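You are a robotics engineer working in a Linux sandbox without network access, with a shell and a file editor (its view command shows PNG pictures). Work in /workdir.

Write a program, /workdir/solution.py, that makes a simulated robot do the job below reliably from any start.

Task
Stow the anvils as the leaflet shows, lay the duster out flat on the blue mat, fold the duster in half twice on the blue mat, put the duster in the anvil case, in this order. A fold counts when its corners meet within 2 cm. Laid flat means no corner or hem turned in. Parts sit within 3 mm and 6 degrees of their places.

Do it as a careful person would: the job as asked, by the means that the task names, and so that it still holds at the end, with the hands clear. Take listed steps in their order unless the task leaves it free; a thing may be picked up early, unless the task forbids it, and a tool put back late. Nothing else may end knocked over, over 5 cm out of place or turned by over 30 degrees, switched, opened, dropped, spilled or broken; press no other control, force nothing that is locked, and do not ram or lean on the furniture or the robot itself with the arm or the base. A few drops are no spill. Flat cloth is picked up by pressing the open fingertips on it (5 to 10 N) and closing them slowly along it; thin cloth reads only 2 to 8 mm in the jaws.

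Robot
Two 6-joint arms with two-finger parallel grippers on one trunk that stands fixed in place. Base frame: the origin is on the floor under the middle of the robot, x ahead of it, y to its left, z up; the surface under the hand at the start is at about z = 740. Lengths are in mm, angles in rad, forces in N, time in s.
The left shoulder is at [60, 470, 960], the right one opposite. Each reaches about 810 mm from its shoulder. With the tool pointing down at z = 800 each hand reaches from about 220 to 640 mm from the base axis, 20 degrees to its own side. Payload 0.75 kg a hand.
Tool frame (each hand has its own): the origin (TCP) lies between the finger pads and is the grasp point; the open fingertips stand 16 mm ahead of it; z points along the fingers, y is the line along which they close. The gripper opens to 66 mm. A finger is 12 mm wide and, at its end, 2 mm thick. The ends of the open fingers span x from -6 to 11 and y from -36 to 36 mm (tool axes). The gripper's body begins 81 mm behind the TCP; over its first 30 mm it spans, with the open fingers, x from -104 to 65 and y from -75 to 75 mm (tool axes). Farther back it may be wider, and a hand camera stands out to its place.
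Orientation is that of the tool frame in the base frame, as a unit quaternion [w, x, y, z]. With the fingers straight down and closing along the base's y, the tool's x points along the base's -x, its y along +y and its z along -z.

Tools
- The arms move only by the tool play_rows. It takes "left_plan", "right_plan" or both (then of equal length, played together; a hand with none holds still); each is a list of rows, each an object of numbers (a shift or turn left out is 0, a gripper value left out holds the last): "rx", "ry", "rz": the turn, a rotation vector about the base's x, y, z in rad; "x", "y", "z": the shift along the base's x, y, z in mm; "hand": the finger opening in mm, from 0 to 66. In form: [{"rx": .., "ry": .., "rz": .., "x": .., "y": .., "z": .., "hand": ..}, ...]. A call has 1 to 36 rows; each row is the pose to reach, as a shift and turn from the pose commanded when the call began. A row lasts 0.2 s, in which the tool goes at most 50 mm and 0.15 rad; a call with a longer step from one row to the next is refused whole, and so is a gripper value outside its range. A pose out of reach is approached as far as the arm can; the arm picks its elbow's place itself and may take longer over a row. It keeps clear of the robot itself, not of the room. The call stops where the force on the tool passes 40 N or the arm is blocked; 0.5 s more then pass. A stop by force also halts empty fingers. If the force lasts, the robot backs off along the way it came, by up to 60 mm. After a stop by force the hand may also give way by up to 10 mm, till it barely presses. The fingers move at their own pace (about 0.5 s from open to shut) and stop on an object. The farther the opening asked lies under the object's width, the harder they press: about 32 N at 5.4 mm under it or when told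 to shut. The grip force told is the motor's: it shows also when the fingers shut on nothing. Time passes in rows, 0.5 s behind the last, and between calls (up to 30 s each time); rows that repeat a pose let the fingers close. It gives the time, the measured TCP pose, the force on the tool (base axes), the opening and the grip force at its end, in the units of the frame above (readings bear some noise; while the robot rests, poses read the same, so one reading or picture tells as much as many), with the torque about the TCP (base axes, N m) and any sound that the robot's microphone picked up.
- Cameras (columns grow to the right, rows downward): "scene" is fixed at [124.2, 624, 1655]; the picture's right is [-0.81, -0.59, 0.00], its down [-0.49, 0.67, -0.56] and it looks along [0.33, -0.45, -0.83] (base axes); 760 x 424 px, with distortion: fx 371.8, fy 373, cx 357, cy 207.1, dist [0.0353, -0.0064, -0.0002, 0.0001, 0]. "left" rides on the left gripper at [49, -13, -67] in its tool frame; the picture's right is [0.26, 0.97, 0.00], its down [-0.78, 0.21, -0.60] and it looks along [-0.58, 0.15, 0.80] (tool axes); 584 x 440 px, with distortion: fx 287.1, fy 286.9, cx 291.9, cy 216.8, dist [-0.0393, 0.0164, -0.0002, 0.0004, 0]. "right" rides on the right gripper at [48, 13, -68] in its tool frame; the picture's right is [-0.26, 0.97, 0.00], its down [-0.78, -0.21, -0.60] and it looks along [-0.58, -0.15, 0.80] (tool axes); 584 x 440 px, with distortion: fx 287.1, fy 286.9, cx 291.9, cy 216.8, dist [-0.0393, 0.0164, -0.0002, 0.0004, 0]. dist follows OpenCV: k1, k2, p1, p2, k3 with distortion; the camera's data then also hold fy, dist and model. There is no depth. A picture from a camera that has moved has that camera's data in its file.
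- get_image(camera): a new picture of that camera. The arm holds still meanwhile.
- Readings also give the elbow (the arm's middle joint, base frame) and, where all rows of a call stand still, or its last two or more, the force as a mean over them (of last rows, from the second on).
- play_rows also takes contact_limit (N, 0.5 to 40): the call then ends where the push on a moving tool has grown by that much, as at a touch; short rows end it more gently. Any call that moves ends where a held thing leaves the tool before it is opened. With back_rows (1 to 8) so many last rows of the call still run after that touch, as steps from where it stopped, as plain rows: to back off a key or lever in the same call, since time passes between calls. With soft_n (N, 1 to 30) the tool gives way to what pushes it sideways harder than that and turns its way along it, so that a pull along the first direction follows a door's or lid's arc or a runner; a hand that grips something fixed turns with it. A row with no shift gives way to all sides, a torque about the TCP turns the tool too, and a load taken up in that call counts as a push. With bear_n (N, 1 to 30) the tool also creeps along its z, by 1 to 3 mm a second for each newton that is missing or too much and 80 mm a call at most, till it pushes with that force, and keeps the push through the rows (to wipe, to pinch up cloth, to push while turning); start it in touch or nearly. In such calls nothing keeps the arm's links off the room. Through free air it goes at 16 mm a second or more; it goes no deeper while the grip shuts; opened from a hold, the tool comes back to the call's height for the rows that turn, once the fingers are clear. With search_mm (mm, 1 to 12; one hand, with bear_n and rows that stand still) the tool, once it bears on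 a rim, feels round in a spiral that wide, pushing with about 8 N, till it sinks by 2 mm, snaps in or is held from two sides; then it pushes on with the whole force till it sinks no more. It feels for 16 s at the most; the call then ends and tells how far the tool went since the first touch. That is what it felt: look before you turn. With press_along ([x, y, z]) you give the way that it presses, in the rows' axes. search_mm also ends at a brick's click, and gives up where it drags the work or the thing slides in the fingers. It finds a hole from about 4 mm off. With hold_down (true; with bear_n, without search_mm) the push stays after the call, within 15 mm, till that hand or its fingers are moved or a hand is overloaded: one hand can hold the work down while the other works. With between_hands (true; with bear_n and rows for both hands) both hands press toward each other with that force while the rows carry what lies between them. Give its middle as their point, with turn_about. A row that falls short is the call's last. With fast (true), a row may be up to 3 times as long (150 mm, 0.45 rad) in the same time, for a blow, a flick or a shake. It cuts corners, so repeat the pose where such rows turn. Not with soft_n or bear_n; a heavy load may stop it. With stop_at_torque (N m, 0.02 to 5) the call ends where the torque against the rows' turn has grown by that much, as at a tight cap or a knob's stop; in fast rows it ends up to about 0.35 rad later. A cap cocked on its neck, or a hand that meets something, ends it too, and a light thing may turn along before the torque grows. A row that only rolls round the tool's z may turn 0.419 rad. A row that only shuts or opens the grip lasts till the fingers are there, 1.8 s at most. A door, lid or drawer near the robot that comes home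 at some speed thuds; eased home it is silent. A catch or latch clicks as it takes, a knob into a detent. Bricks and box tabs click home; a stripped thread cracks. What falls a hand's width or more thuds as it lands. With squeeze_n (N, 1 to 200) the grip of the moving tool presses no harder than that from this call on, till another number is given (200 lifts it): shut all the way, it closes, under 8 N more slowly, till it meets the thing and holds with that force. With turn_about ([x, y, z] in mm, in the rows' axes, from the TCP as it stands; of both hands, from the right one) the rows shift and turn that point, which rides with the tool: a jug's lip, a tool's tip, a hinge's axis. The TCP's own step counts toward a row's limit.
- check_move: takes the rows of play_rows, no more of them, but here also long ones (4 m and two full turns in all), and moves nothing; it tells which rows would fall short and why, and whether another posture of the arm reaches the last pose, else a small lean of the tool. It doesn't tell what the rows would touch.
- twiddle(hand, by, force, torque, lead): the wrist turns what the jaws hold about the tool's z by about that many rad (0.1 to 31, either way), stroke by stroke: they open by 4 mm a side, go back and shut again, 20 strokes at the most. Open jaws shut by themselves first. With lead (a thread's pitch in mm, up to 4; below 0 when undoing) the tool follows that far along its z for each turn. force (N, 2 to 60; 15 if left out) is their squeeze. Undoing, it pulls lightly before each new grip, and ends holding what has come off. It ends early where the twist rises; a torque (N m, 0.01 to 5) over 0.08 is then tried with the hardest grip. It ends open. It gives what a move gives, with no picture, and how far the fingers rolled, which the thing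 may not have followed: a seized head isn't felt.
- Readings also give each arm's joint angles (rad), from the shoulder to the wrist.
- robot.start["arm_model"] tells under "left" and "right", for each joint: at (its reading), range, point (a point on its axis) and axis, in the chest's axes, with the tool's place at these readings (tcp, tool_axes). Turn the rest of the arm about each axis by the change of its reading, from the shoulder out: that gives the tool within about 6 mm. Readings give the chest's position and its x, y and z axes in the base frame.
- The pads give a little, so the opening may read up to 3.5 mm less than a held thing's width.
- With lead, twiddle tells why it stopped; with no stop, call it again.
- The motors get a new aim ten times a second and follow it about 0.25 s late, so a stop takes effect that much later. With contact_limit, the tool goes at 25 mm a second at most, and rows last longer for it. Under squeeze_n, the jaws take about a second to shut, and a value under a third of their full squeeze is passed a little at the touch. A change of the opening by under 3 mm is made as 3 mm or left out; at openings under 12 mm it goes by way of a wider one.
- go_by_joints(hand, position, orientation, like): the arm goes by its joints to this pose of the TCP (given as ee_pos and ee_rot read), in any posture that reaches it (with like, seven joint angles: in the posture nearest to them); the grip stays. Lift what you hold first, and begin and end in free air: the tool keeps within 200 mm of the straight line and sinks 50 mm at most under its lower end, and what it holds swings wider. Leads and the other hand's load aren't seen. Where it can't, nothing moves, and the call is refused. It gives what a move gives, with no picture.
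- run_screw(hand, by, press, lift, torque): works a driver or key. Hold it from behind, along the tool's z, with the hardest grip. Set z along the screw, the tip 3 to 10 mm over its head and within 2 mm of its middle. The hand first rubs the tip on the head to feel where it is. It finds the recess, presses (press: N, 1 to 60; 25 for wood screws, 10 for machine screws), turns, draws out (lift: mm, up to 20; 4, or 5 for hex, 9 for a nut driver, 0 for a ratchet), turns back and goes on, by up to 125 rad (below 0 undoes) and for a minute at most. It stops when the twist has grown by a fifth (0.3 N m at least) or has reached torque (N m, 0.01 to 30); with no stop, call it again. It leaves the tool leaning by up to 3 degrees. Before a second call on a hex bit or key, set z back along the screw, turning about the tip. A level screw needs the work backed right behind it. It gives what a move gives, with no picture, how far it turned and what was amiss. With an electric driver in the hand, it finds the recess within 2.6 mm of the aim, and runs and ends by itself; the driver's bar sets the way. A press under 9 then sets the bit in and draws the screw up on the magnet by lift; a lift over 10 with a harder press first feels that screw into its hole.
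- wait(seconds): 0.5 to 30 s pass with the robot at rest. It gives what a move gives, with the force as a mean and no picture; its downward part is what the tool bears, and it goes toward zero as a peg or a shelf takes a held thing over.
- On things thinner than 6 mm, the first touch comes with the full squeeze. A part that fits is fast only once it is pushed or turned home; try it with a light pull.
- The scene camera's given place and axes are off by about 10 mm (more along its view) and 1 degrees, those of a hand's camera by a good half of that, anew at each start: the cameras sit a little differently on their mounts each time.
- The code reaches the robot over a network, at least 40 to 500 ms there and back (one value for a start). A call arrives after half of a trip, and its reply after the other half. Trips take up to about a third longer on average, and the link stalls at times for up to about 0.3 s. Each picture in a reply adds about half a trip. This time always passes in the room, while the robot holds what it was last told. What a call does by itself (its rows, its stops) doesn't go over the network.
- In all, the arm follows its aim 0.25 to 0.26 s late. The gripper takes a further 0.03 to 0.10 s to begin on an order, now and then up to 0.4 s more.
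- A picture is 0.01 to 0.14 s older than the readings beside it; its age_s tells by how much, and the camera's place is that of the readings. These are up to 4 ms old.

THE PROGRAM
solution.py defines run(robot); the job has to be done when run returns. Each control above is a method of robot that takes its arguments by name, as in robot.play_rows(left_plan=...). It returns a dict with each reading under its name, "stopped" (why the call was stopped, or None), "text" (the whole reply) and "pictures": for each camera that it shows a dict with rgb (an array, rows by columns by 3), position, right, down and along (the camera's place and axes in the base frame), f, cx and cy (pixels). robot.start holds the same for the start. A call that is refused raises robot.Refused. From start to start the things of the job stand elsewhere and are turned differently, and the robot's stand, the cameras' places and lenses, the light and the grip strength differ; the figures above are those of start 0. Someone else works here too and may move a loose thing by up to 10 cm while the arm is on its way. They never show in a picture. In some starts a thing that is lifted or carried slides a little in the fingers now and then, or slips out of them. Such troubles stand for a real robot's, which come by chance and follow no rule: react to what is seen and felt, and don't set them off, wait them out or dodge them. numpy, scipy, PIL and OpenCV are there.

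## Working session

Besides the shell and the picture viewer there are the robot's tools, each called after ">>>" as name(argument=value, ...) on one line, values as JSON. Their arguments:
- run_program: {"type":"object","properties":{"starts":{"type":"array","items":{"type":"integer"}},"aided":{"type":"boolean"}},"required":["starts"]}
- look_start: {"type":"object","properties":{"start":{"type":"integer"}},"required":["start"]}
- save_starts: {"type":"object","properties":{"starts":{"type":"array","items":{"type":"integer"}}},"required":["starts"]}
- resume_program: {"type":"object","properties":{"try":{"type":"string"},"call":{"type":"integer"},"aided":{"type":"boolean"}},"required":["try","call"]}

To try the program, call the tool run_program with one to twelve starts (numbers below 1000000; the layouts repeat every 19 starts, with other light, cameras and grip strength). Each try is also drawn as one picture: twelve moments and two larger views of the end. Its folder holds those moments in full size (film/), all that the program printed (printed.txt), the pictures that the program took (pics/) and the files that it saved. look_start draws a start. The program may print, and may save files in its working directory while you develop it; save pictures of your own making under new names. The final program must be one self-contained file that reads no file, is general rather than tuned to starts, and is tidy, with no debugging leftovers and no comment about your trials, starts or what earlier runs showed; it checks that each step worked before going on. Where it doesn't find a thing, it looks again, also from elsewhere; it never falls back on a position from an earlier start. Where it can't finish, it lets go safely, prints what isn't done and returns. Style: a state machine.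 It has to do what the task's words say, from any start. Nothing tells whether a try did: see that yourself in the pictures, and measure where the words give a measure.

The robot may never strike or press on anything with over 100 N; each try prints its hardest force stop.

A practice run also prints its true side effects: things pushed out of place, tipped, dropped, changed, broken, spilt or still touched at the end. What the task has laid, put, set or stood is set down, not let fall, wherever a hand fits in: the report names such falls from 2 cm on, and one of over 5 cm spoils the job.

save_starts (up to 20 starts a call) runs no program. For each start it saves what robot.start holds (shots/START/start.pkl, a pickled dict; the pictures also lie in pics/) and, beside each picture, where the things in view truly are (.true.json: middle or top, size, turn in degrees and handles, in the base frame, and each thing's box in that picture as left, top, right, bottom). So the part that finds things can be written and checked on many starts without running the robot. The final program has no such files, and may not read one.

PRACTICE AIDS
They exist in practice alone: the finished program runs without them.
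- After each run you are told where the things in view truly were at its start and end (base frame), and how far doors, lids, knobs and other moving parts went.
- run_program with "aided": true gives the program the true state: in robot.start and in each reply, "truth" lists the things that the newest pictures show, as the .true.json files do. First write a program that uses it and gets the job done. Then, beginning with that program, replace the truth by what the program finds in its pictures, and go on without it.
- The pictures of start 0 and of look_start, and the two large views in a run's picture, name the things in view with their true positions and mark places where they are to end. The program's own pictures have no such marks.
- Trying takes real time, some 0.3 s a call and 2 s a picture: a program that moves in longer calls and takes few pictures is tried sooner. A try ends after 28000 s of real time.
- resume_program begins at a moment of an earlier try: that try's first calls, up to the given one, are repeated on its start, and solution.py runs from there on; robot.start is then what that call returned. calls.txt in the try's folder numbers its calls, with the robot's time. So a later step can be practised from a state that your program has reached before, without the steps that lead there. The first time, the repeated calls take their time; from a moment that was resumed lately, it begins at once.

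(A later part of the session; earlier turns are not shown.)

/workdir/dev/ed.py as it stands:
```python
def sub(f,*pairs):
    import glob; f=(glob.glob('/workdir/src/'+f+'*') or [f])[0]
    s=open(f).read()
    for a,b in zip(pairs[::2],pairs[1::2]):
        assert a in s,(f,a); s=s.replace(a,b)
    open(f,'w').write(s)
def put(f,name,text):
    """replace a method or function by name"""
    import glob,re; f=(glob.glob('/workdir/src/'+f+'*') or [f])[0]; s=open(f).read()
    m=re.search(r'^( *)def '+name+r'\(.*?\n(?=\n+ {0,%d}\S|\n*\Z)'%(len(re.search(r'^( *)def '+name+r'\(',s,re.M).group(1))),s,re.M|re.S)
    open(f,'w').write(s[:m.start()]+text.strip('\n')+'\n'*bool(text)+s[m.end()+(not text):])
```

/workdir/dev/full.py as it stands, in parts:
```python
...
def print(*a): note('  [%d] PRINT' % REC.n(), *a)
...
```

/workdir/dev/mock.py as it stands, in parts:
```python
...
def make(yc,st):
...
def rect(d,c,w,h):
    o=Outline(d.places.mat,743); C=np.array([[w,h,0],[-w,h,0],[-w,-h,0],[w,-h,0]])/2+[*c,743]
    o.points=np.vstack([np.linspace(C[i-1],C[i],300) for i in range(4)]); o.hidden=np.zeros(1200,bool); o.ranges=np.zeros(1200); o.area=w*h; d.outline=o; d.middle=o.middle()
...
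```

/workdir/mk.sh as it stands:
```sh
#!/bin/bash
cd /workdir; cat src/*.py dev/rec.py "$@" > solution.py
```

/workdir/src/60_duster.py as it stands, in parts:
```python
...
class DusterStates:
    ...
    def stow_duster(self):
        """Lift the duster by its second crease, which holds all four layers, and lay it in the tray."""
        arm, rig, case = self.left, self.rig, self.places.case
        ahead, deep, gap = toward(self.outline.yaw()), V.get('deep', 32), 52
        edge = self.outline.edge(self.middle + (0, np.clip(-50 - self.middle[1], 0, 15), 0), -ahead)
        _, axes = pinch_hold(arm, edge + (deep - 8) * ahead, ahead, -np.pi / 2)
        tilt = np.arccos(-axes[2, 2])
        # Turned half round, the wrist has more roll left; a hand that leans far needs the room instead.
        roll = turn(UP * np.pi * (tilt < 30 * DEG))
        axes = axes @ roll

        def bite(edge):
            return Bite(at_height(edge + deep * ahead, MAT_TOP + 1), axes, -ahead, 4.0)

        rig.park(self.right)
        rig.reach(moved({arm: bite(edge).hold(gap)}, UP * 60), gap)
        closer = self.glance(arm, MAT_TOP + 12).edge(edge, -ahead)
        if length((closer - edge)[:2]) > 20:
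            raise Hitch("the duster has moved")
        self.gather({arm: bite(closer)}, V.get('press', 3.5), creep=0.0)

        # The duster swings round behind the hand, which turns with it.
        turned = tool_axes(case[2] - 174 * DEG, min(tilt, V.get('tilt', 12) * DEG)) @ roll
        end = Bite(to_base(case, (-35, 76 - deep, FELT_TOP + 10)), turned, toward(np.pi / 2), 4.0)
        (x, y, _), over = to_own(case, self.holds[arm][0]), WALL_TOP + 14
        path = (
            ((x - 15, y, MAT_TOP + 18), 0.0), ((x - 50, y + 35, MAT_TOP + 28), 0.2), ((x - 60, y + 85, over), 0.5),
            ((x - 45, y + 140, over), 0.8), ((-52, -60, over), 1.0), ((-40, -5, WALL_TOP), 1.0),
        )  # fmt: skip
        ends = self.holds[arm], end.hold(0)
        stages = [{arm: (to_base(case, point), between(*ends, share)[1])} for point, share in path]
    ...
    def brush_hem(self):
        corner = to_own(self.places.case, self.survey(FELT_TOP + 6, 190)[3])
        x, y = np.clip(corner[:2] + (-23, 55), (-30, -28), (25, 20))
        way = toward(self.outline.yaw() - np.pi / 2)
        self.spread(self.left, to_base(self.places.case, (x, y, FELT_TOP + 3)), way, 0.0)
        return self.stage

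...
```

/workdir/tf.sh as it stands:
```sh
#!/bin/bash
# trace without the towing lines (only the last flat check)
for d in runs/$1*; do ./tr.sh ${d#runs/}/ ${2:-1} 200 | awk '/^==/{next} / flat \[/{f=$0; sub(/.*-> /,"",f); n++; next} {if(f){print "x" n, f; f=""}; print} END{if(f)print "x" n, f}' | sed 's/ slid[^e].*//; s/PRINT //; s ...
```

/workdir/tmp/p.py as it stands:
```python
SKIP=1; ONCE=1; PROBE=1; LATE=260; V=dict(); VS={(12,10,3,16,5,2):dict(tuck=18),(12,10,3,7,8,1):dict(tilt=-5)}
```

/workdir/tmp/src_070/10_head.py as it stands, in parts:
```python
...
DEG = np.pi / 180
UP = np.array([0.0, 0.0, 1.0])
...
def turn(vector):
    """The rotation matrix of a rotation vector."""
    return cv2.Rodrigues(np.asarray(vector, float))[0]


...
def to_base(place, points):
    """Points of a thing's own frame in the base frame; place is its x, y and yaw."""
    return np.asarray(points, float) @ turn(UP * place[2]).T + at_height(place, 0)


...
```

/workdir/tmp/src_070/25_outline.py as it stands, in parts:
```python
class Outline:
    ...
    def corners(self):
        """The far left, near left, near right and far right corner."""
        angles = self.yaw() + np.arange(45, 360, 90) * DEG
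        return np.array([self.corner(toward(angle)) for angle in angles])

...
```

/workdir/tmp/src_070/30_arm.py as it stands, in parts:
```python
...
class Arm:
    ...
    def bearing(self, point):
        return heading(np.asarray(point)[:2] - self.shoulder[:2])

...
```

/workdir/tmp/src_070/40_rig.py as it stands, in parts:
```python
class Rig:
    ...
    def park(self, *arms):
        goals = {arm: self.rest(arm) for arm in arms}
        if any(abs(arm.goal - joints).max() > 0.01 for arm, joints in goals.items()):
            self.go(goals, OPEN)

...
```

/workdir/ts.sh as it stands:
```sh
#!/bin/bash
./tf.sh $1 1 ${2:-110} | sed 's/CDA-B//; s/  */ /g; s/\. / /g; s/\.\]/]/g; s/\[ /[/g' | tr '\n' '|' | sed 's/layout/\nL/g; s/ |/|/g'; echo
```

```bash
cd /workdir; cat > tmp/e.py <<'E'
import sys; sys.path.insert(0,'dev')
from ed import *
sub('60',"roll = turn(UP * np.pi * (tilt < 30 * DEG))","roll, yaw = (turn(UP * np.pi), -np.pi) if tilt < 30 * DEG else (np.eye(3), arm.bearing(to_base(case, (-35, 45, 0))) - 143 * DEG)","case[2] - 174 * DEG","yaw")
E
python tmp/e.py; ./mk.sh tmp/p.py dev/full.py; python - <<'E'
import sys; sys.path.insert(0,'dev')
from mock import *
for yc,c in((-75,(530,-45)),(-75,(540,-40)),(-125,(505,-50)),(-125,(540,-72)),(-25,(560,-20)),(-25,(520,-5))):
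    rig,d=make(yc,X[61]['state']); rect(d,c,130,141); rig.worst={}
    try: d.stow_duster()
    except Hitch as e: print('HITCH',e)
    print(yc,c,{k:round(v) for k,v in rig.worst.items()})
    rect(d,(495,yc+320),141,141); d.survey=lambda *a:d.outline.corners(); rig.park(d.left); rig.worst={}; d.brush_hem(); print({k:round(v) for k,v in rig.worst.items()})
E
```

```text
-75 (530, -45) {'jump': -6, 'plat': 120, 'case': 8, 'anvil': 46, 'rise': -13, 'elbow': 55, 'wrist': 27, 'leaf': 165, 'room': 213}
{'jump': -5, 'plat': 127, 'case': 20, 'anvil': 34, 'rise': -10, 'elbow': 58, 'wrist': 56, 'leaf': 89, 'room': 412}
-75 (540, -40) {'jump': -7, 'plat': 120, 'case': 8, 'anvil': 46, 'rise': -13, 'elbow': 54, 'wrist': 26, 'leaf': 165, 'room': 218}
{'jump': -5, 'plat': 127, 'case': 20, 'anvil': 34, 'rise': -10, 'elbow': 58, 'wrist': 56, 'leaf': 89, 'room': 412}
-125 (505, -50) {'jump': -7, 'plat': 122, 'case': 6, 'anvil': 27, 'rise': -13, 'elbow': 58, 'wrist': 29, 'leaf': 116, 'room': 252}
{'jump': -6, 'plat': 118, 'case': 20, 'anvil': 34, 'rise': -10, 'elbow': 44, 'wrist': 59, 'leaf': 89, 'room': 377}
-125 (540, -72) {'jump': -9, 'plat': 117, 'case': 8, 'anvil': 46, 'rise': -13, 'elbow': 51, 'wrist': 24, 'leaf': 164, 'room': 199}
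{'jump': -6, 'plat': 118, 'case': 20, 'anvil': 34, 'rise': -10, 'elbow': 44, 'wrist': 59, 'leaf': 89, 'room': 377}
-25 (560, -20) {'jump': -7, 'plat': 120, 'case': 8, 'anvil': 47, 'rise': -13, 'elbow': 55, 'wrist': 26, 'leaf': 166, 'room': 236}
{'jump': -5, 'plat': 134, 'case': 20, 'anvil': 34, 'rise': -10, 'elbow': 67, 'wrist': 53, 'leaf': 89, 'room': 425}
-25 (520, -5) {'jump': -8, 'plat': 124, 'case': 7, 'anvil': 27, 'rise': -13, 'elbow': 56, 'wrist': 35, 'leaf': 116, 'room': 271}
{'jump': -5, 'plat': 134, 'case': 20, 'anvil': 34, 'rise': -10, 'elbow': 67, 'wrist': 53, 'leaf': 89, 'room': 425}
```

>>> run_program(starts=[133,136,138,143,145,147,149,135,141,146,134,140], aided=true)

```text
start 133: the program ran to its end; ended at 299 s after 167 calls; force stops 0; side effects: none; picture: runs/071_start133/film.png
truly, at the start (base frame, mm): flat anvil middle [344.0, 333.0, 760.0], turned -102.0 degrees; vee anvil middle [315.0, 491.0, 763.0], turned 25.0 degrees; ball anvil middle [454.0, 552.0, 765.0], turned -93.0 degrees; spot anvil middle [284.0, 243.0, 767.0], turned -85.0 degrees; duster middle [484.0, -240.0, 741.0], its own corners [[300.0, -336.0, 741.0], [569.0, -420.0, 742.0], [658.0, -151.0, 743.0], [390.0, -67.0, 743.0]], 100% lying open; blue mat top [485.0, 25.0, 742.0], turned -90.0 degrees; anvil case top [488.0, 345.0, 748.0], turned -90.0 degrees; anvil case middle [525.0, 345.0, 760.0], turned -90.0 degrees
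truly, at the end (base frame, mm): flat anvil middle [344.0, 333.0, 760.0], turned -102.0 degrees; vee anvil middle [315.0, 491.0, 763.0], turned 25.0 degrees; ball anvil middle [454.0, 552.0, 765.0], turned -93.0 degrees; spot anvil middle [284.0, 243.0, 767.0], turned -85.0 degrees; duster middle [488.0, 332.0, 753.0], its own corners [[567.0, 279.0, 761.0], [543.0, 263.0, 749.0], [549.0, 264.0, 749.0], [549.0, 261.0, 757.0]], 27% lying open; blue mat top [485.0, 25.0, 742.0], turned -90.0 degrees; anvil case top [488.0, 345.0, 748.0], turned -90.0 degrees; anvil case middle [525.0, 345.0, 760.0], turned -90.0 degrees

start 136: the program ran to its end; ended at 276 s after 151 calls; force stops 0; side effects: none; picture: runs/071_start136/film.png
truly, at the start (base frame, mm): flat anvil middle [303.0, 350.0, 760.0], turned -96.0 degrees; vee anvil middle [336.0, 555.0, 763.0], turned -157.0 degrees; ball anvil middle [509.0, 568.0, 765.0], turned 74.0 degrees; spot anvil middle [321.0, 433.0, 767.0], turned -15.0 degrees; duster middle [546.0, -207.0, 741.0], its own corners [[472.0, -395.0, 723.0], [729.0, -286.0, 742.0], [618.0, -25.0, 743.0], [361.0, -139.0, 741.0]], 100% lying open; blue mat top [485.0, 75.0, 742.0], turned -90.0 degrees; anvil case top [488.0, 395.0, 748.0], turned -90.0 degrees; anvil case middle [525.0, 395.0, 760.0], turned -90.0 degrees
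truly, at the end (base frame, mm): flat anvil middle [303.0, 350.0, 760.0], turned -96.0 degrees; vee anvil middle [336.0, 555.0, 763.0], turned -157.0 degrees; ball anvil middle [509.0, 568.0, 765.0], turned 74.0 degrees; spot anvil middle [321.0, 433.0, 767.0], turned -15.0 degrees; duster middle [495.0, 396.0, 754.0], its own corners [[556.0, 340.0, 755.0], [560.0, 337.0, 749.0], [573.0, 337.0, 750.0], [566.0, 342.0, 752.0]], 26% lying open; blue mat top [485.0, 75.0, 742.0], turned -90.0 degrees; anvil case top [488.0, 395.0, 748.0], turned -90.0 degrees; anvil case middle [525.0, 395.0, 760.0], turned -90.0 degrees

start 138: the program ran to its end; ended at 385 s after 186 calls; force stops 0; side effects: none; picture: runs/071_start138/film.png
truly, at the start (base frame, mm): flat anvil middle [332.0, 170.0, 760.0], turned -62.0 degrees; vee anvil middle [402.0, 379.0, 763.0], turned 86.0 degrees; ball anvil middle [464.0, 398.0, 765.0], turned 91.0 degrees; spot anvil middle [292.0, 108.0, 767.0], turned -96.0 degrees; duster middle [427.0, -396.0, 741.0], its own corners [[284.0, -545.0, 741.0], [565.0, -540.0, 742.0], [565.0, -256.0, 743.0], [284.0, -261.0, 743.0]], 100% lying open; blue mat top [485.0, -125.0, 742.0], turned -90.0 degrees; anvil case top [488.0, 195.0, 748.0], turned -90.0 degrees; anvil case middle [525.0, 195.0, 760.0], turned -90.0 degrees
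truly, at the end (base frame, mm): flat anvil middle [332.0, 170.0, 760.0], turned -62.0 degrees; vee anvil middle [402.0, 379.0, 763.0], turned 86.0 degrees; ball anvil middle [464.0, 398.0, 765.0], turned 91.0 degrees; spot anvil middle [292.0, 108.0, 767.0], turned -96.0 degrees; duster middle [495.0, 193.0, 753.0], its own corners [[578.0, 172.0, 754.0], [576.0, 149.0, 749.0], [579.0, 151.0, 750.0], [575.0, 158.0, 752.0]], 27% lying open; blue mat top [485.0, -125.0, 742.0], turned -90.0 degrees; anvil case top [490.0, 193.0, 748.0], turned -90.0 degrees; anvil case middle [527.0, 193.0, 760.0], turned -90.0 degrees

start 143: the program ran to its end; ended at 293 s after 150 calls; force stops 0; side effects: none; picture: runs/071_start143/film.png
truly, at the start (base frame, mm): flat anvil middle [314.0, 291.0, 760.0], turned 90.0 degrees; vee anvil middle [487.0, 513.0, 763.0], turned -97.0 degrees; ball anvil middle [331.0, 349.0, 765.0], turned -163.0 degrees; spot anvil middle [402.0, 443.0, 767.0], turned 95.0 degrees; duster middle [520.0, -276.0, 741.0], its own corners [[395.0, -440.0, 741.0], [674.0, -403.0, 742.0], [641.0, -121.0, 743.0], [362.0, -158.0, 743.0]], 100% lying open; blue mat top [485.0, -25.0, 742.0], turned -90.0 degrees; anvil case top [488.0, 295.0, 748.0], turned -90.0 degrees; anvil case middle [525.0, 295.0, 760.0], turned -90.0 degrees
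truly, at the end (base frame, mm): flat anvil middle [314.0, 291.0, 760.0], turned 90.0 degrees; vee anvil middle [487.0, 513.0, 763.0], turned -97.0 degrees; ball anvil middle [331.0, 349.0, 765.0], turned -163.0 degrees; spot anvil middle [402.0, 443.0, 767.0], turned 95.0 degrees; duster middle [496.0, 293.0, 753.0], its own corners [[579.0, 254.0, 753.0], [567.0, 231.0, 749.0], [571.0, 233.0, 749.0], [568.0, 249.0, 753.0]], 28% lying open; blue mat top [485.0, -25.0, 742.0], turned -90.0 degrees; anvil case top [488.0, 295.0, 748.0], turned -90.0 degrees; anvil case middle [525.0, 295.0, 760.0], turned -90.0 degrees

start 145: the program ran to its end; ended at 301 s after 160 calls; force stops 0; side effects: none; picture: runs/071_start145/film.png
truly, at the start (base frame, mm): flat anvil middle [311.0, 203.0, 760.0], turned -113.0 degrees; vee anvil middle [361.0, 378.0, 763.0], turned -47.0 degrees; ball anvil middle [484.0, 416.0, 765.0], turned 87.0 degrees; spot anvil middle [315.0, 99.0, 767.0], turned -71.0 degrees; duster middle [481.0, -409.0, 741.0], its own corners [[334.0, -554.0, 741.0], [616.0, -556.0, 742.0], [623.0, -273.0, 743.0], [341.0, -270.0, 743.0]], 100% lying open; blue mat top [485.0, -125.0, 742.0], turned -90.0 degrees; anvil case top [488.0, 195.0, 748.0], turned -90.0 degrees; anvil case middle [525.0, 195.0, 760.0], turned -90.0 degrees
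truly, at the end (base frame, mm): flat anvil middle [311.0, 203.0, 760.0], turned -113.0 degrees; vee anvil middle [361.0, 378.0, 763.0], turned -47.0 degrees; ball anvil middle [484.0, 416.0, 765.0], turned 87.0 degrees; spot anvil middle [315.0, 99.0, 767.0], turned -71.0 degrees; duster middle [498.0, 190.0, 754.0], its own corners [[580.0, 167.0, 761.0], [576.0, 144.0, 749.0], [578.0, 149.0, 750.0], [572.0, 138.0, 753.0]], 27% lying open; blue mat top [485.0, -125.0, 742.0], turned -90.0 degrees; anvil case top [488.0, 195.0, 748.0], turned -90.0 degrees; anvil case middle [525.0, 195.0, 760.0], turned -90.0 degrees

start 147: the program ran to its end; ended at 287 s after 155 calls; force stops 0; side effects: none; picture: runs/071_start147/film.png
truly, at the start (base frame, mm): flat anvil middle [290.0, 165.0, 760.0], turned -98.0 degrees; vee anvil middle [392.0, 418.0, 763.0], turned 86.0 degrees; ball anvil middle [300.0, 245.0, 765.0], turned -101.0 degrees; spot anvil middle [346.0, 164.0, 767.0], turned -105.0 degrees; duster middle [553.0, -424.0, 740.0], its own corners [[365.0, -511.0, 741.0], [629.0, -587.0, 703.0], [732.0, -344.0, 741.0], [468.0, -247.0, 743.0]], 100% lying open; blue mat top [485.0, -125.0, 742.0], turned -90.0 degrees; anvil case top [488.0, 195.0, 748.0], turned -90.0 degrees; anvil case middle [525.0, 195.0, 760.0], turned -90.0 degrees
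truly, at the end (base frame, mm): flat anvil middle [290.0, 165.0, 760.0], turned -98.0 degrees; ball anvil middle [300.0, 245.0, 765.0], turned -101.0 degrees; spot anvil middle [346.0, 164.0, 767.0], turned -105.0 degrees; duster middle [497.0, 190.0, 753.0], its own corners [[561.0, 141.0, 758.0], [562.0, 138.0, 749.0], [578.0, 139.0, 749.0], [577.0, 149.0, 769.0]], 29% lying open; blue mat top [485.0, -125.0, 742.0], turned -90.0 degrees; anvil case top [488.0, 195.0, 748.0], turned -90.0 degrees; anvil case middle [525.0, 195.0, 760.0], turned -90.0 degrees

start 149: the program ran to its end; ended at 302 s after 168 calls; force stops 0; side effects: none; picture: runs/071_start149/film.png
truly, at the start (base frame, mm): flat anvil middle [348.0, 309.0, 760.0], turned -92.0 degrees; vee anvil middle [470.0, 465.0, 763.0], turned -107.0 degrees; ball anvil middle [310.0, 400.0, 765.0], turned -49.0 degrees; spot anvil middle [354.0, 219.0, 767.0], turned -111.0 degrees; duster middle [484.0, -308.0, 741.0], its own corners [[316.0, -428.0, 741.0], [594.0, -475.0, 741.0], [645.0, -196.0, 743.0], [368.0, -149.0, 743.0]], 100% lying open; blue mat top [485.0, -25.0, 742.0], turned -90.0 degrees; anvil case top [488.0, 295.0, 748.0], turned -90.0 degrees; anvil case middle [525.0, 295.0, 760.0], turned -90.0 degrees
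truly, at the end (base frame, mm): flat anvil middle [348.0, 309.0, 760.0], turned -92.0 degrees; vee anvil middle [470.0, 465.0, 763.0], turned -107.0 degrees; ball anvil middle [310.0, 400.0, 765.0], turned -49.0 degrees; spot anvil middle [354.0, 219.0, 767.0], turned -111.0 degrees; duster middle [495.0, 300.0, 753.0], its own corners [[568.0, 250.0, 759.0], [560.0, 229.0, 749.0], [565.0, 234.0, 750.0], [559.0, 239.0, 756.0]], 27% lying open; blue mat top [485.0, -25.0, 742.0], turned -90.0 degrees; anvil case top [488.0, 295.0, 748.0], turned -90.0 degrees; anvil case middle [525.0, 295.0, 760.0], turned -90.0 degrees

start 135: the program ran to its end; ended at 269 s after 153 calls; force stops 0; side effects: none; picture: runs/071_start135/film.png
truly, at the start (base frame, mm): flat anvil middle [375.0, 476.0, 760.0], turned 47.0 degrees; vee anvil middle [310.0, 388.0, 763.0], turned 111.0 degrees; ball anvil middle [336.0, 327.0, 765.0], turned -101.0 degrees; spot anvil middle [309.0, 252.0, 767.0], turned 49.0 degrees; duster middle [557.0, -354.0, 739.0], its own corners [[395.0, -478.0, 727.0], [673.0, -474.0, 687.0], [713.0, -237.0, 741.0], [434.0, -202.0, 743.0]], 98% lying open; blue mat top [485.0, -25.0, 742.0], turned -90.0 degrees; anvil case top [488.0, 295.0, 748.0], turned -90.0 degrees; anvil case middle [525.0, 295.0, 760.0], turned -90.0 degrees; end cap middle [560.0, 680.0, 749.0], turned 90.0 degrees; red terminal nut middle [620.0, 645.0, 751.0], turned 90.0 degrees
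truly, at the end (base frame, mm): flat anvil middle [375.0, 476.0, 760.0], turned 47.0 degrees; vee anvil middle [310.0, 388.0, 763.0], turned 111.0 degrees; ball anvil middle [336.0, 327.0, 765.0], turned -101.0 degrees; spot anvil middle [309.0, 252.0, 767.0], turned 49.0 degrees; duster middle [488.0, 293.0, 753.0], its own corners [[550.0, 233.0, 770.0], [543.0, 212.0, 749.0], [543.0, 220.0, 759.0], [540.0, 231.0, 767.0]], 27% lying open; anvil case top [488.0, 295.0, 748.0], turned -90.0 degrees; anvil case middle [525.0, 295.0, 760.0], turned -90.0 degrees

start 141: the program ran to its end; ended at 362 s after 185 calls; force stops 0; side effects: none; picture: runs/071_start141/film.png
truly, at the start (base frame, mm): flat anvil middle [300.0, 152.0, 760.0], turned -82.0 degrees; vee anvil middle [372.0, 379.0, 763.0], turned -30.0 degrees; ball anvil middle [335.0, 251.0, 765.0], turned 136.0 degrees; spot anvil middle [295.0, 94.0, 767.0], turned 74.0 degrees; duster middle [537.0, -457.0, 738.0], its own corners [[441.0, -576.0, 667.0], [709.0, -558.0, 742.0], [630.0, -286.0, 743.0], [361.0, -370.0, 741.0]], 96% lying open; blue mat top [485.0, -125.0, 742.0], turned -90.0 degrees; anvil case top [488.0, 195.0, 748.0], turned -90.0 degrees; anvil case middle [525.0, 195.0, 760.0], turned -90.0 degrees
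truly, at the end (base frame, mm): flat anvil middle [300.0, 152.0, 760.0], turned -82.0 degrees; vee anvil middle [372.0, 379.0, 763.0], turned -30.0 degrees; ball anvil middle [335.0, 251.0, 765.0], turned 136.0 degrees; spot anvil middle [295.0, 94.0, 767.0], turned 74.0 degrees; duster middle [501.0, 192.0, 754.0], its own corners [[580.0, 168.0, 770.0], [578.0, 149.0, 749.0], [580.0, 149.0, 751.0], [578.0, 141.0, 755.0]], 27% lying open; blue mat top [485.0, -125.0, 742.0], turned -90.0 degrees; anvil case top [488.0, 195.0, 748.0], turned -90.0 degrees; anvil case middle [525.0, 195.0, 760.0], turned -90.0 degrees

start 146: the program ran to its end; ended at 289 s after 161 calls; force stops 0; side effects: none; picture: runs/071_start146/film.png
truly, at the start (base frame, mm): flat anvil middle [312.0, 223.0, 760.0], turned -93.0 degrees; vee anvil middle [311.0, 330.0, 763.0], turned 54.0 degrees; ball anvil middle [324.0, 406.0, 765.0], turned -50.0 degrees; spot anvil middle [292.0, 152.0, 767.0], turned -79.0 degrees; duster middle [540.0, -428.0, 734.0], its own corners [[354.0, -520.0, 733.0], [618.0, -519.0, 637.0], [718.0, -352.0, 741.0], [452.0, -257.0, 745.0]], 88% lying open; blue mat top [485.0, -75.0, 742.0], turned -90.0 degrees; anvil case top [488.0, 245.0, 748.0], turned -90.0 degrees; anvil case middle [525.0, 245.0, 760.0], turned -90.0 degrees; brass test panel middle [697.0, 580.0, 810.0], turned -90.0 degrees; red terminal nut middle [620.0, 595.0, 751.0], turned 90.0 degrees; end cap middle [560.0, 630.0, 749.0], turned 90.0 degrees
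truly, at the end (base frame, mm): flat anvil middle [312.0, 223.0, 760.0], turned -93.0 degrees; vee anvil middle [311.0, 330.0, 763.0], turned 54.0 degrees; ball anvil middle [324.0, 406.0, 765.0], turned -50.0 degrees; spot anvil middle [292.0, 152.0, 767.0], turned -79.0 degrees; duster middle [500.0, 242.0, 752.0], its own corners [[568.0, 197.0, 763.0], [563.0, 173.0, 749.0], [574.0, 172.0, 749.0], [580.0, 201.0, 768.0]], 29% lying open; blue mat top [485.0, -75.0, 742.0], turned -90.0 degrees; anvil case top [488.0, 245.0, 748.0], turned -90.0 degrees; anvil case middle [525.0, 245.0, 760.0], turned -90.0 degrees

start 134: the program ran to its end; ended at 277 s after 140 calls; force stops 0; side effects: none; picture: runs/071_start134/film.png
truly, at the start (base frame, mm): flat anvil middle [389.0, 484.0, 760.0], turned -168.0 degrees; vee anvil middle [293.0, 381.0, 763.0], turned -87.0 degrees; ball anvil middle [297.0, 320.0, 765.0], turned -93.0 degrees; spot anvil middle [302.0, 257.0, 767.0], turned 33.0 degrees; duster middle [490.0, -375.0, 734.0], its own corners [[356.0, -469.0, 668.0], [636.0, -471.0, 688.0], [619.0, -232.0, 741.0], [338.0, -255.0, 741.0]], 86% lying open; blue mat top [485.0, -25.0, 742.0], turned -90.0 degrees; anvil case top [488.0, 295.0, 748.0], turned -90.0 degrees; anvil case middle [525.0, 295.0, 760.0], turned -90.0 degrees
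truly, at the end (base frame, mm): flat anvil middle [389.0, 484.0, 760.0], turned -168.0 degrees; vee anvil middle [293.0, 381.0, 763.0], turned -87.0 degrees; ball anvil middle [297.0, 320.0, 765.0], turned -93.0 degrees; spot anvil middle [302.0, 257.0, 767.0], turned 33.0 degrees; duster middle [449.0, -83.0, 743.0], its own corners [[309.0, -230.0, 743.0], [588.0, -226.0, 744.0], [585.0, 57.0, 743.0], [307.0, 50.0, 743.0]], 100% lying open; blue mat top [485.0, -25.0, 742.0], turned -90.0 degrees; anvil case top [488.0, 295.0, 748.0], turned -90.0 degrees; anvil case middle [525.0, 295.0, 760.0], turned -90.0 degrees

start 140: the program ran to its end; ended at 354 s after 172 calls; force stops 0; side effects: none; picture: runs/071_start140/film.png
truly, at the start (base frame, mm): flat anvil middle [291.0, 264.0, 760.0], turned -109.0 degrees; vee anvil middle [445.0, 455.0, 763.0], turned -130.0 degrees; ball anvil middle [340.0, 328.0, 765.0], turned 49.0 degrees; spot anvil middle [307.0, 194.0, 767.0], turned -101.0 degrees; duster middle [468.0, -336.0, 740.0], its own corners [[348.0, -487.0, 708.0], [625.0, -459.0, 742.0], [584.0, -178.0, 743.0], [307.0, -224.0, 743.0]], 100% lying open; blue mat top [485.0, -25.0, 742.0], turned -90.0 degrees; anvil case top [488.0, 295.0, 748.0], turned -90.0 degrees; anvil case middle [525.0, 295.0, 760.0], turned -90.0 degrees
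truly, at the end (base frame, mm): flat anvil middle [291.0, 264.0, 760.0], turned -109.0 degrees; vee anvil middle [445.0, 455.0, 763.0], turned -130.0 degrees; ball anvil middle [340.0, 328.0, 765.0], turned 49.0 degrees; spot anvil middle [307.0, 194.0, 767.0], turned -101.0 degrees; duster middle [498.0, 286.0, 754.0], its own corners [[556.0, 233.0, 759.0], [561.0, 220.0, 749.0], [572.0, 233.0, 752.0], [564.0, 220.0, 760.0]], 26% lying open; blue mat top [485.0, -25.0, 742.0], turned -90.0 degrees; anvil case top [488.0, 295.0, 748.0], turned -90.0 degrees; anvil case middle [525.0, 295.0, 760.0], turned -90.0 degrees
```

```bash
cd /workdir; ./ts.sh 071
```

```text
L 0|x6 74 flat [398 396] 76.5 [455 67] -3 t0|91 first 38.5 D-A [2 3] C-B [0 -5]| freed [-2 -8 0] [-1 -6 17] [-18 -8 19] MAX 27|122 second 18.8 [532 62] 2 [-4 -9 1] [4 -9 11] [-12 -15 4] t24 MAX 20| over [10 -1]|l [35 -49] 14@-179 -> 130 second 19.0 [525 61] -0 [-4 -8 1] [4 -7 11] [-7 -13 12] t25 MAX 19| over [-0 -0]| pinched 8.2/21 [-1 -8] [2 -6] [-16 -16]| hangs 8.4/21 [6 -3] [5 0] [10 -23]| pinched 8.4/21 [6 0] [5 1] [21 -21]| freed [6 -1 1] [5 1 12] [21 -20 14] MAX 32|164 stowed 20.2 [499 328] -2 [6 -1 0] [6 2 8] [24 -16 12] t32 MAX 31|
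L 1 tilt=-5|x1 9 flat [350 360] 62.4 [493 -355] 1 t1|14 lift_corner check_flat|x4 47 flat [397 357] 71.0 [455 -183] -12 t18|r [-112 121] 77@126 -> 51 smooth_duster check_flat|x9 112 flat [402 384] 75.6 [430 -62] -3 t7|r [108 -119] 37@-47 -> 117 smooth_duster check_flat|x11 134 flat [397 394] 75.8 [454 -88] 0 t3|
L 2 tuck=18|x5 66 flat [396 394] 75.9 [427 -64] -1 t0|85 first 37.9 D-A [0 2] C-B [-2 -3]| freed [-3 -4 1] [-17 2 17] [-32 -3 17] MAX 36|115 second 18.1 [510 -6] 1 [-4 -4 1] [-15 -2 7] [-17 -6 14] t22 MAX 23| over [1 -9]| pinched 3.5/22 [-3 -3] [-14 6] [-15 2]| hangs 3.5/22 [1 -4] [-11 -11] [-7 -12]| pinched 3.5/22 [3 -4] [-3 -18] [6 -23]| freed [3 -4 2] [-2 -17 11] [7 -21 17] MAX 28|150 stowed 19.8 [483 291] -7 [-0 -8 10] [-3 -19 18] [7 -21 21] t27 MAX 31|
L 3 tuck=18 tilt=-5|x5 65 flat [399 396] 76.4 [442 75] -1 t0|82 first 38.5 D-A [10 -8] C-B [7 -4]| freed [3 -9 2] [1 3 4] [-0 13 11] MAX 24|113 second 19.0 [519 57] 3 [0 -13 1] [-5 -4 3] [-4 9 5] t31 MAX 23| over [4 -11]| pinched 9.2/25 [2 -12] [-3 -2] [-2 11]| hangs 7.8/20 [11 -3] [0 -4] [-12 2]| pinched 3.8/25 [11 0] [5 -7] [-6 -8]| freed [11 1 2] [5 -6 4] [-6 -8 7] MAX 20|148 stowed 19.3 [498 391] 4 [13 0 1] [6 -5 3] [-4 -3 6] t35 MAX 18|
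L 5 tuck=18|x7 76 flat [400 384] 74.3 [436 -85] 0 t10|l [-121 123] 36@135 -> 79 smooth_duster check_flat|x9 98 flat [397 397] 76.0 [430 -76] 0 t0|113 first 38.2 D-A [6 -2] C-B [1 -3]| freed [1 -2 2] [5 3 7] [-15 11 19] MAX 27|143 second 18.2 [523 -63] 0 [1 -2 2] [5 3 5] [-1 5 12] t23 MAX 13| over [3 -3]| pinched 3.5/24 [4 0] [-2 4] [-6 6]| pinched 3.5/24 [0 -3] [-8 -0] [-13 1]| hangs 3.5/24 [2 -2] [-5 -10] [-7 -12]| pinched 3.5/24 [4 -3] [1 -13] [2 -21]| freed [4 -2 1] [1 -12 4] [2 -18 13] MAX 22| [178] CLOSE {'left case': 3}| [179] CLOSE {'left case': 4}| [180] CLOSE {'left case': 5}|181 stowed 19.2 [495 191] 19 [3 -2 1] [-1 -9 3] [2 -23 5] t27 MAX 24|
L 7 tilt=-5|x7 85 flat [397 397] 76.3 [448 -73] -4 t0|103 first 37.8 D-A [-2 3] C-B [-4 -3]| freed [-12 -10 1] [2 5 13] [-5 22 10] MAX 34|135 second 18.9 [523 -8] 4 [-18 -10 7] [-3 -0 13] [-7 20 7] t29 MAX 32| over [8 3]| pinched 8.4/22 [-15 -10] [1 0] [-3 20]| hangs 3.3/7 [4 -18] [0 -3] [-18 -3]| pinched 3.9/10 [10 -14] [3 -6] [-5 -15]| freed [10 -14 2] [3 -5 16] [-5 -14 11] MAX 18|169 stowed 19.2 [506 276] 4 [11 -13 3] [3 0 11] [-5 -13 10] t33 MAX 17|
L 8 tilt=-5|x7 76 flat [401 392] 76.2 [440 -88] 0 t2|97 first 37.7 D-A [4 1] C-B [-1 -3]| [117] CLOSE {'left case': 2}| [118] CLOSE {'left case': 4}| [119] CLOSE {'left case': 2}| freed [-0 -3 2] [18 5 2] [-5 10 21] MAX 30|130 second 18.7 [529 -62] -1 [-0 -3 2] [20 5 1] [-5 6 18] t25 MAX 30| over [11 10]|r [33 -2] 15@179 -> 140 second 18.4 [528 -62] -2 [-0 -2 2] [17 8 3] [-7 8 19] t26 MAX 29| over [7 8]| pinched 7.4/23 [4 -1] [17 7] [-6 5]| hangs 7.4/23 [3 -1] [14 6] [-14 5]| hangs 3.2/9 [3 2] [4 13] [-10 -5]| hangs 3.2/10 [0 2] [0 9] [-0 -20]| freed [0 2 10] [0 10 14] [-0 -20 22] MAX 31|180 stowed 19.3 [510 196] 15 [2 -0 2] [0 8 6] [2 -19 21] t31 MAX 31|
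L 10 tuck=18 tilt=-5|x5 61 flat [397 397] 76.2 [445 -65] -1 t0|79 first 38.7 D-A [4 4] C-B [3 -5]| freed [1 -5 1] [-2 -1 10] [-23 -10 21] MAX 33|109 second 18.6 [514 -3] 4 [-0 -7 1] [-9 -7 3] [-14 -15 22] t24 MAX 30| over [1 -11]| pinched 3.4/20 [-1 -6] [-15 -6] [-24 -15]| hangs 3.2/20 [4 -4] [-3 -19] [2 -28]| pinched 3.4/20 [4 -1] [3 -20] [10 -30]| freed [4 -1 1] [3 -19 5] [10 -28 16] MAX 34|145 stowed 20.7 [497 291] 8 [4 -2 0] [1 -18 4] [12 -23 4] t26 MAX 26|
L 12 tuck=18 tilt=-5|x6 72 flat [401 392] 75.8 [441 -83] -1 t5|93 first 38.4 D-A [3 5] C-B [2 -3]| freed [-0 -2 2] [10 8 2] [-28 3 22] MAX 43|121 second 18.0 [532 -65] 1 [1 -2 2] [12 11 3] [-14 1 17] t27 MAX 31| over [0 0]| pinched 9.8/31 [5 -2] [14 11] [-11 -2]| hangs 9.5/30 [3 2] [-3 16] [-5 -11]| pinched 3.1/32 [3 -0] [-6 11] [3 -21]| freed [3 1 1] [-6 11 4] [3 -20 18] MAX 35|157 stowed 19.7 [506 197] 15 [2 -5 1] [-4 6 4] [4 -23 12] t29 MAX 31|
L 13|x6 69 flat [397 394] 76.1 [433 -78] -3 t1|89 first 40.6 D-A [15 -25] C-B [15 -3]| freed [18 0 0] [-8 -13 9] [-26 11 19] MAX 49|120 second 20.3 [516 -36] 4 [13 -3 0] [-19 -17 1] [-7 5 7] t21 MAX 35| over [-4 -5]| pinched 3.4/10 [7 -7] [-24 -22] [-22 -1]| hangs 3.4/9 [10 1] [9 -33] [-9 -21]| pinched 3.5/9 [11 1] [16 -26] [4 -29]| freed [11 1 0] [16 -26 13] [4 -27 12] MAX 33|156 stowed 22.3 [509 237] 7 [11 1 0] [17 -28 19] [5 -24 14] t24 MAX 38|
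L 14|x5 64 flat [401 392] 76.0 [436 -84] -0 t2|82 first 40.7 D-A [15 -33] C-B [15 -3]| freed [-3 -15 0] [-4 -8 20] [14 19 12] MAX 40|113 second 19.6 [516 -59] 8 [-4 -15 0] [-6 -8 21] [9 13 8] t32 MAX 32| over [5 -9]| pinched 9.8/28 [3 -15] [-6 -11] [6 6]| hangs 9.4/28 [14 -8] [6 -16] [-2 3]| pinched 9.4/26 [16 -2] [13 -16] [-1 -3]| freed [16 -2 0] [13 -16 21] [-2 -2 9] MAX 29|150 stowed 20.9 [502 190] 10 [16 -1 0] [15 -11 20] [-1 -3 9] t34 MAX 27|
L 16 tuck=18|x6 75 flat [395 395] 75.7 [443 -67] 1 t0|96 first 38.4 D-A [1 4] C-B [0 -5]| freed [-1 -5 1] [-3 1 10] [-18 -0 20] MAX 27|125 second 17.9 [526 -10] 3 [-3 -6 1] [-9 -6 3] [-9 -7 8] t25 MAX 14| over [0 -9]| pinched 3.4/33 [-2 -4] [-13 -0] [-13 -0]| pinched 3.1/33 [-3 -5] [-14 -1] [-13 -2]| hangs 3.1/33 [3 -6] [-4 -14] [-2 -13]| pinched 3.1/33 [5 -6] [0 -12] [5 -22]| freed [5 -6 2] [0 -11 6] [6 -21 17] MAX 28|163 stowed 19.6 [502 294] -0 [5 -5 1] [-1 -10 7] [8 -21 10] t28 MAX 25|
```

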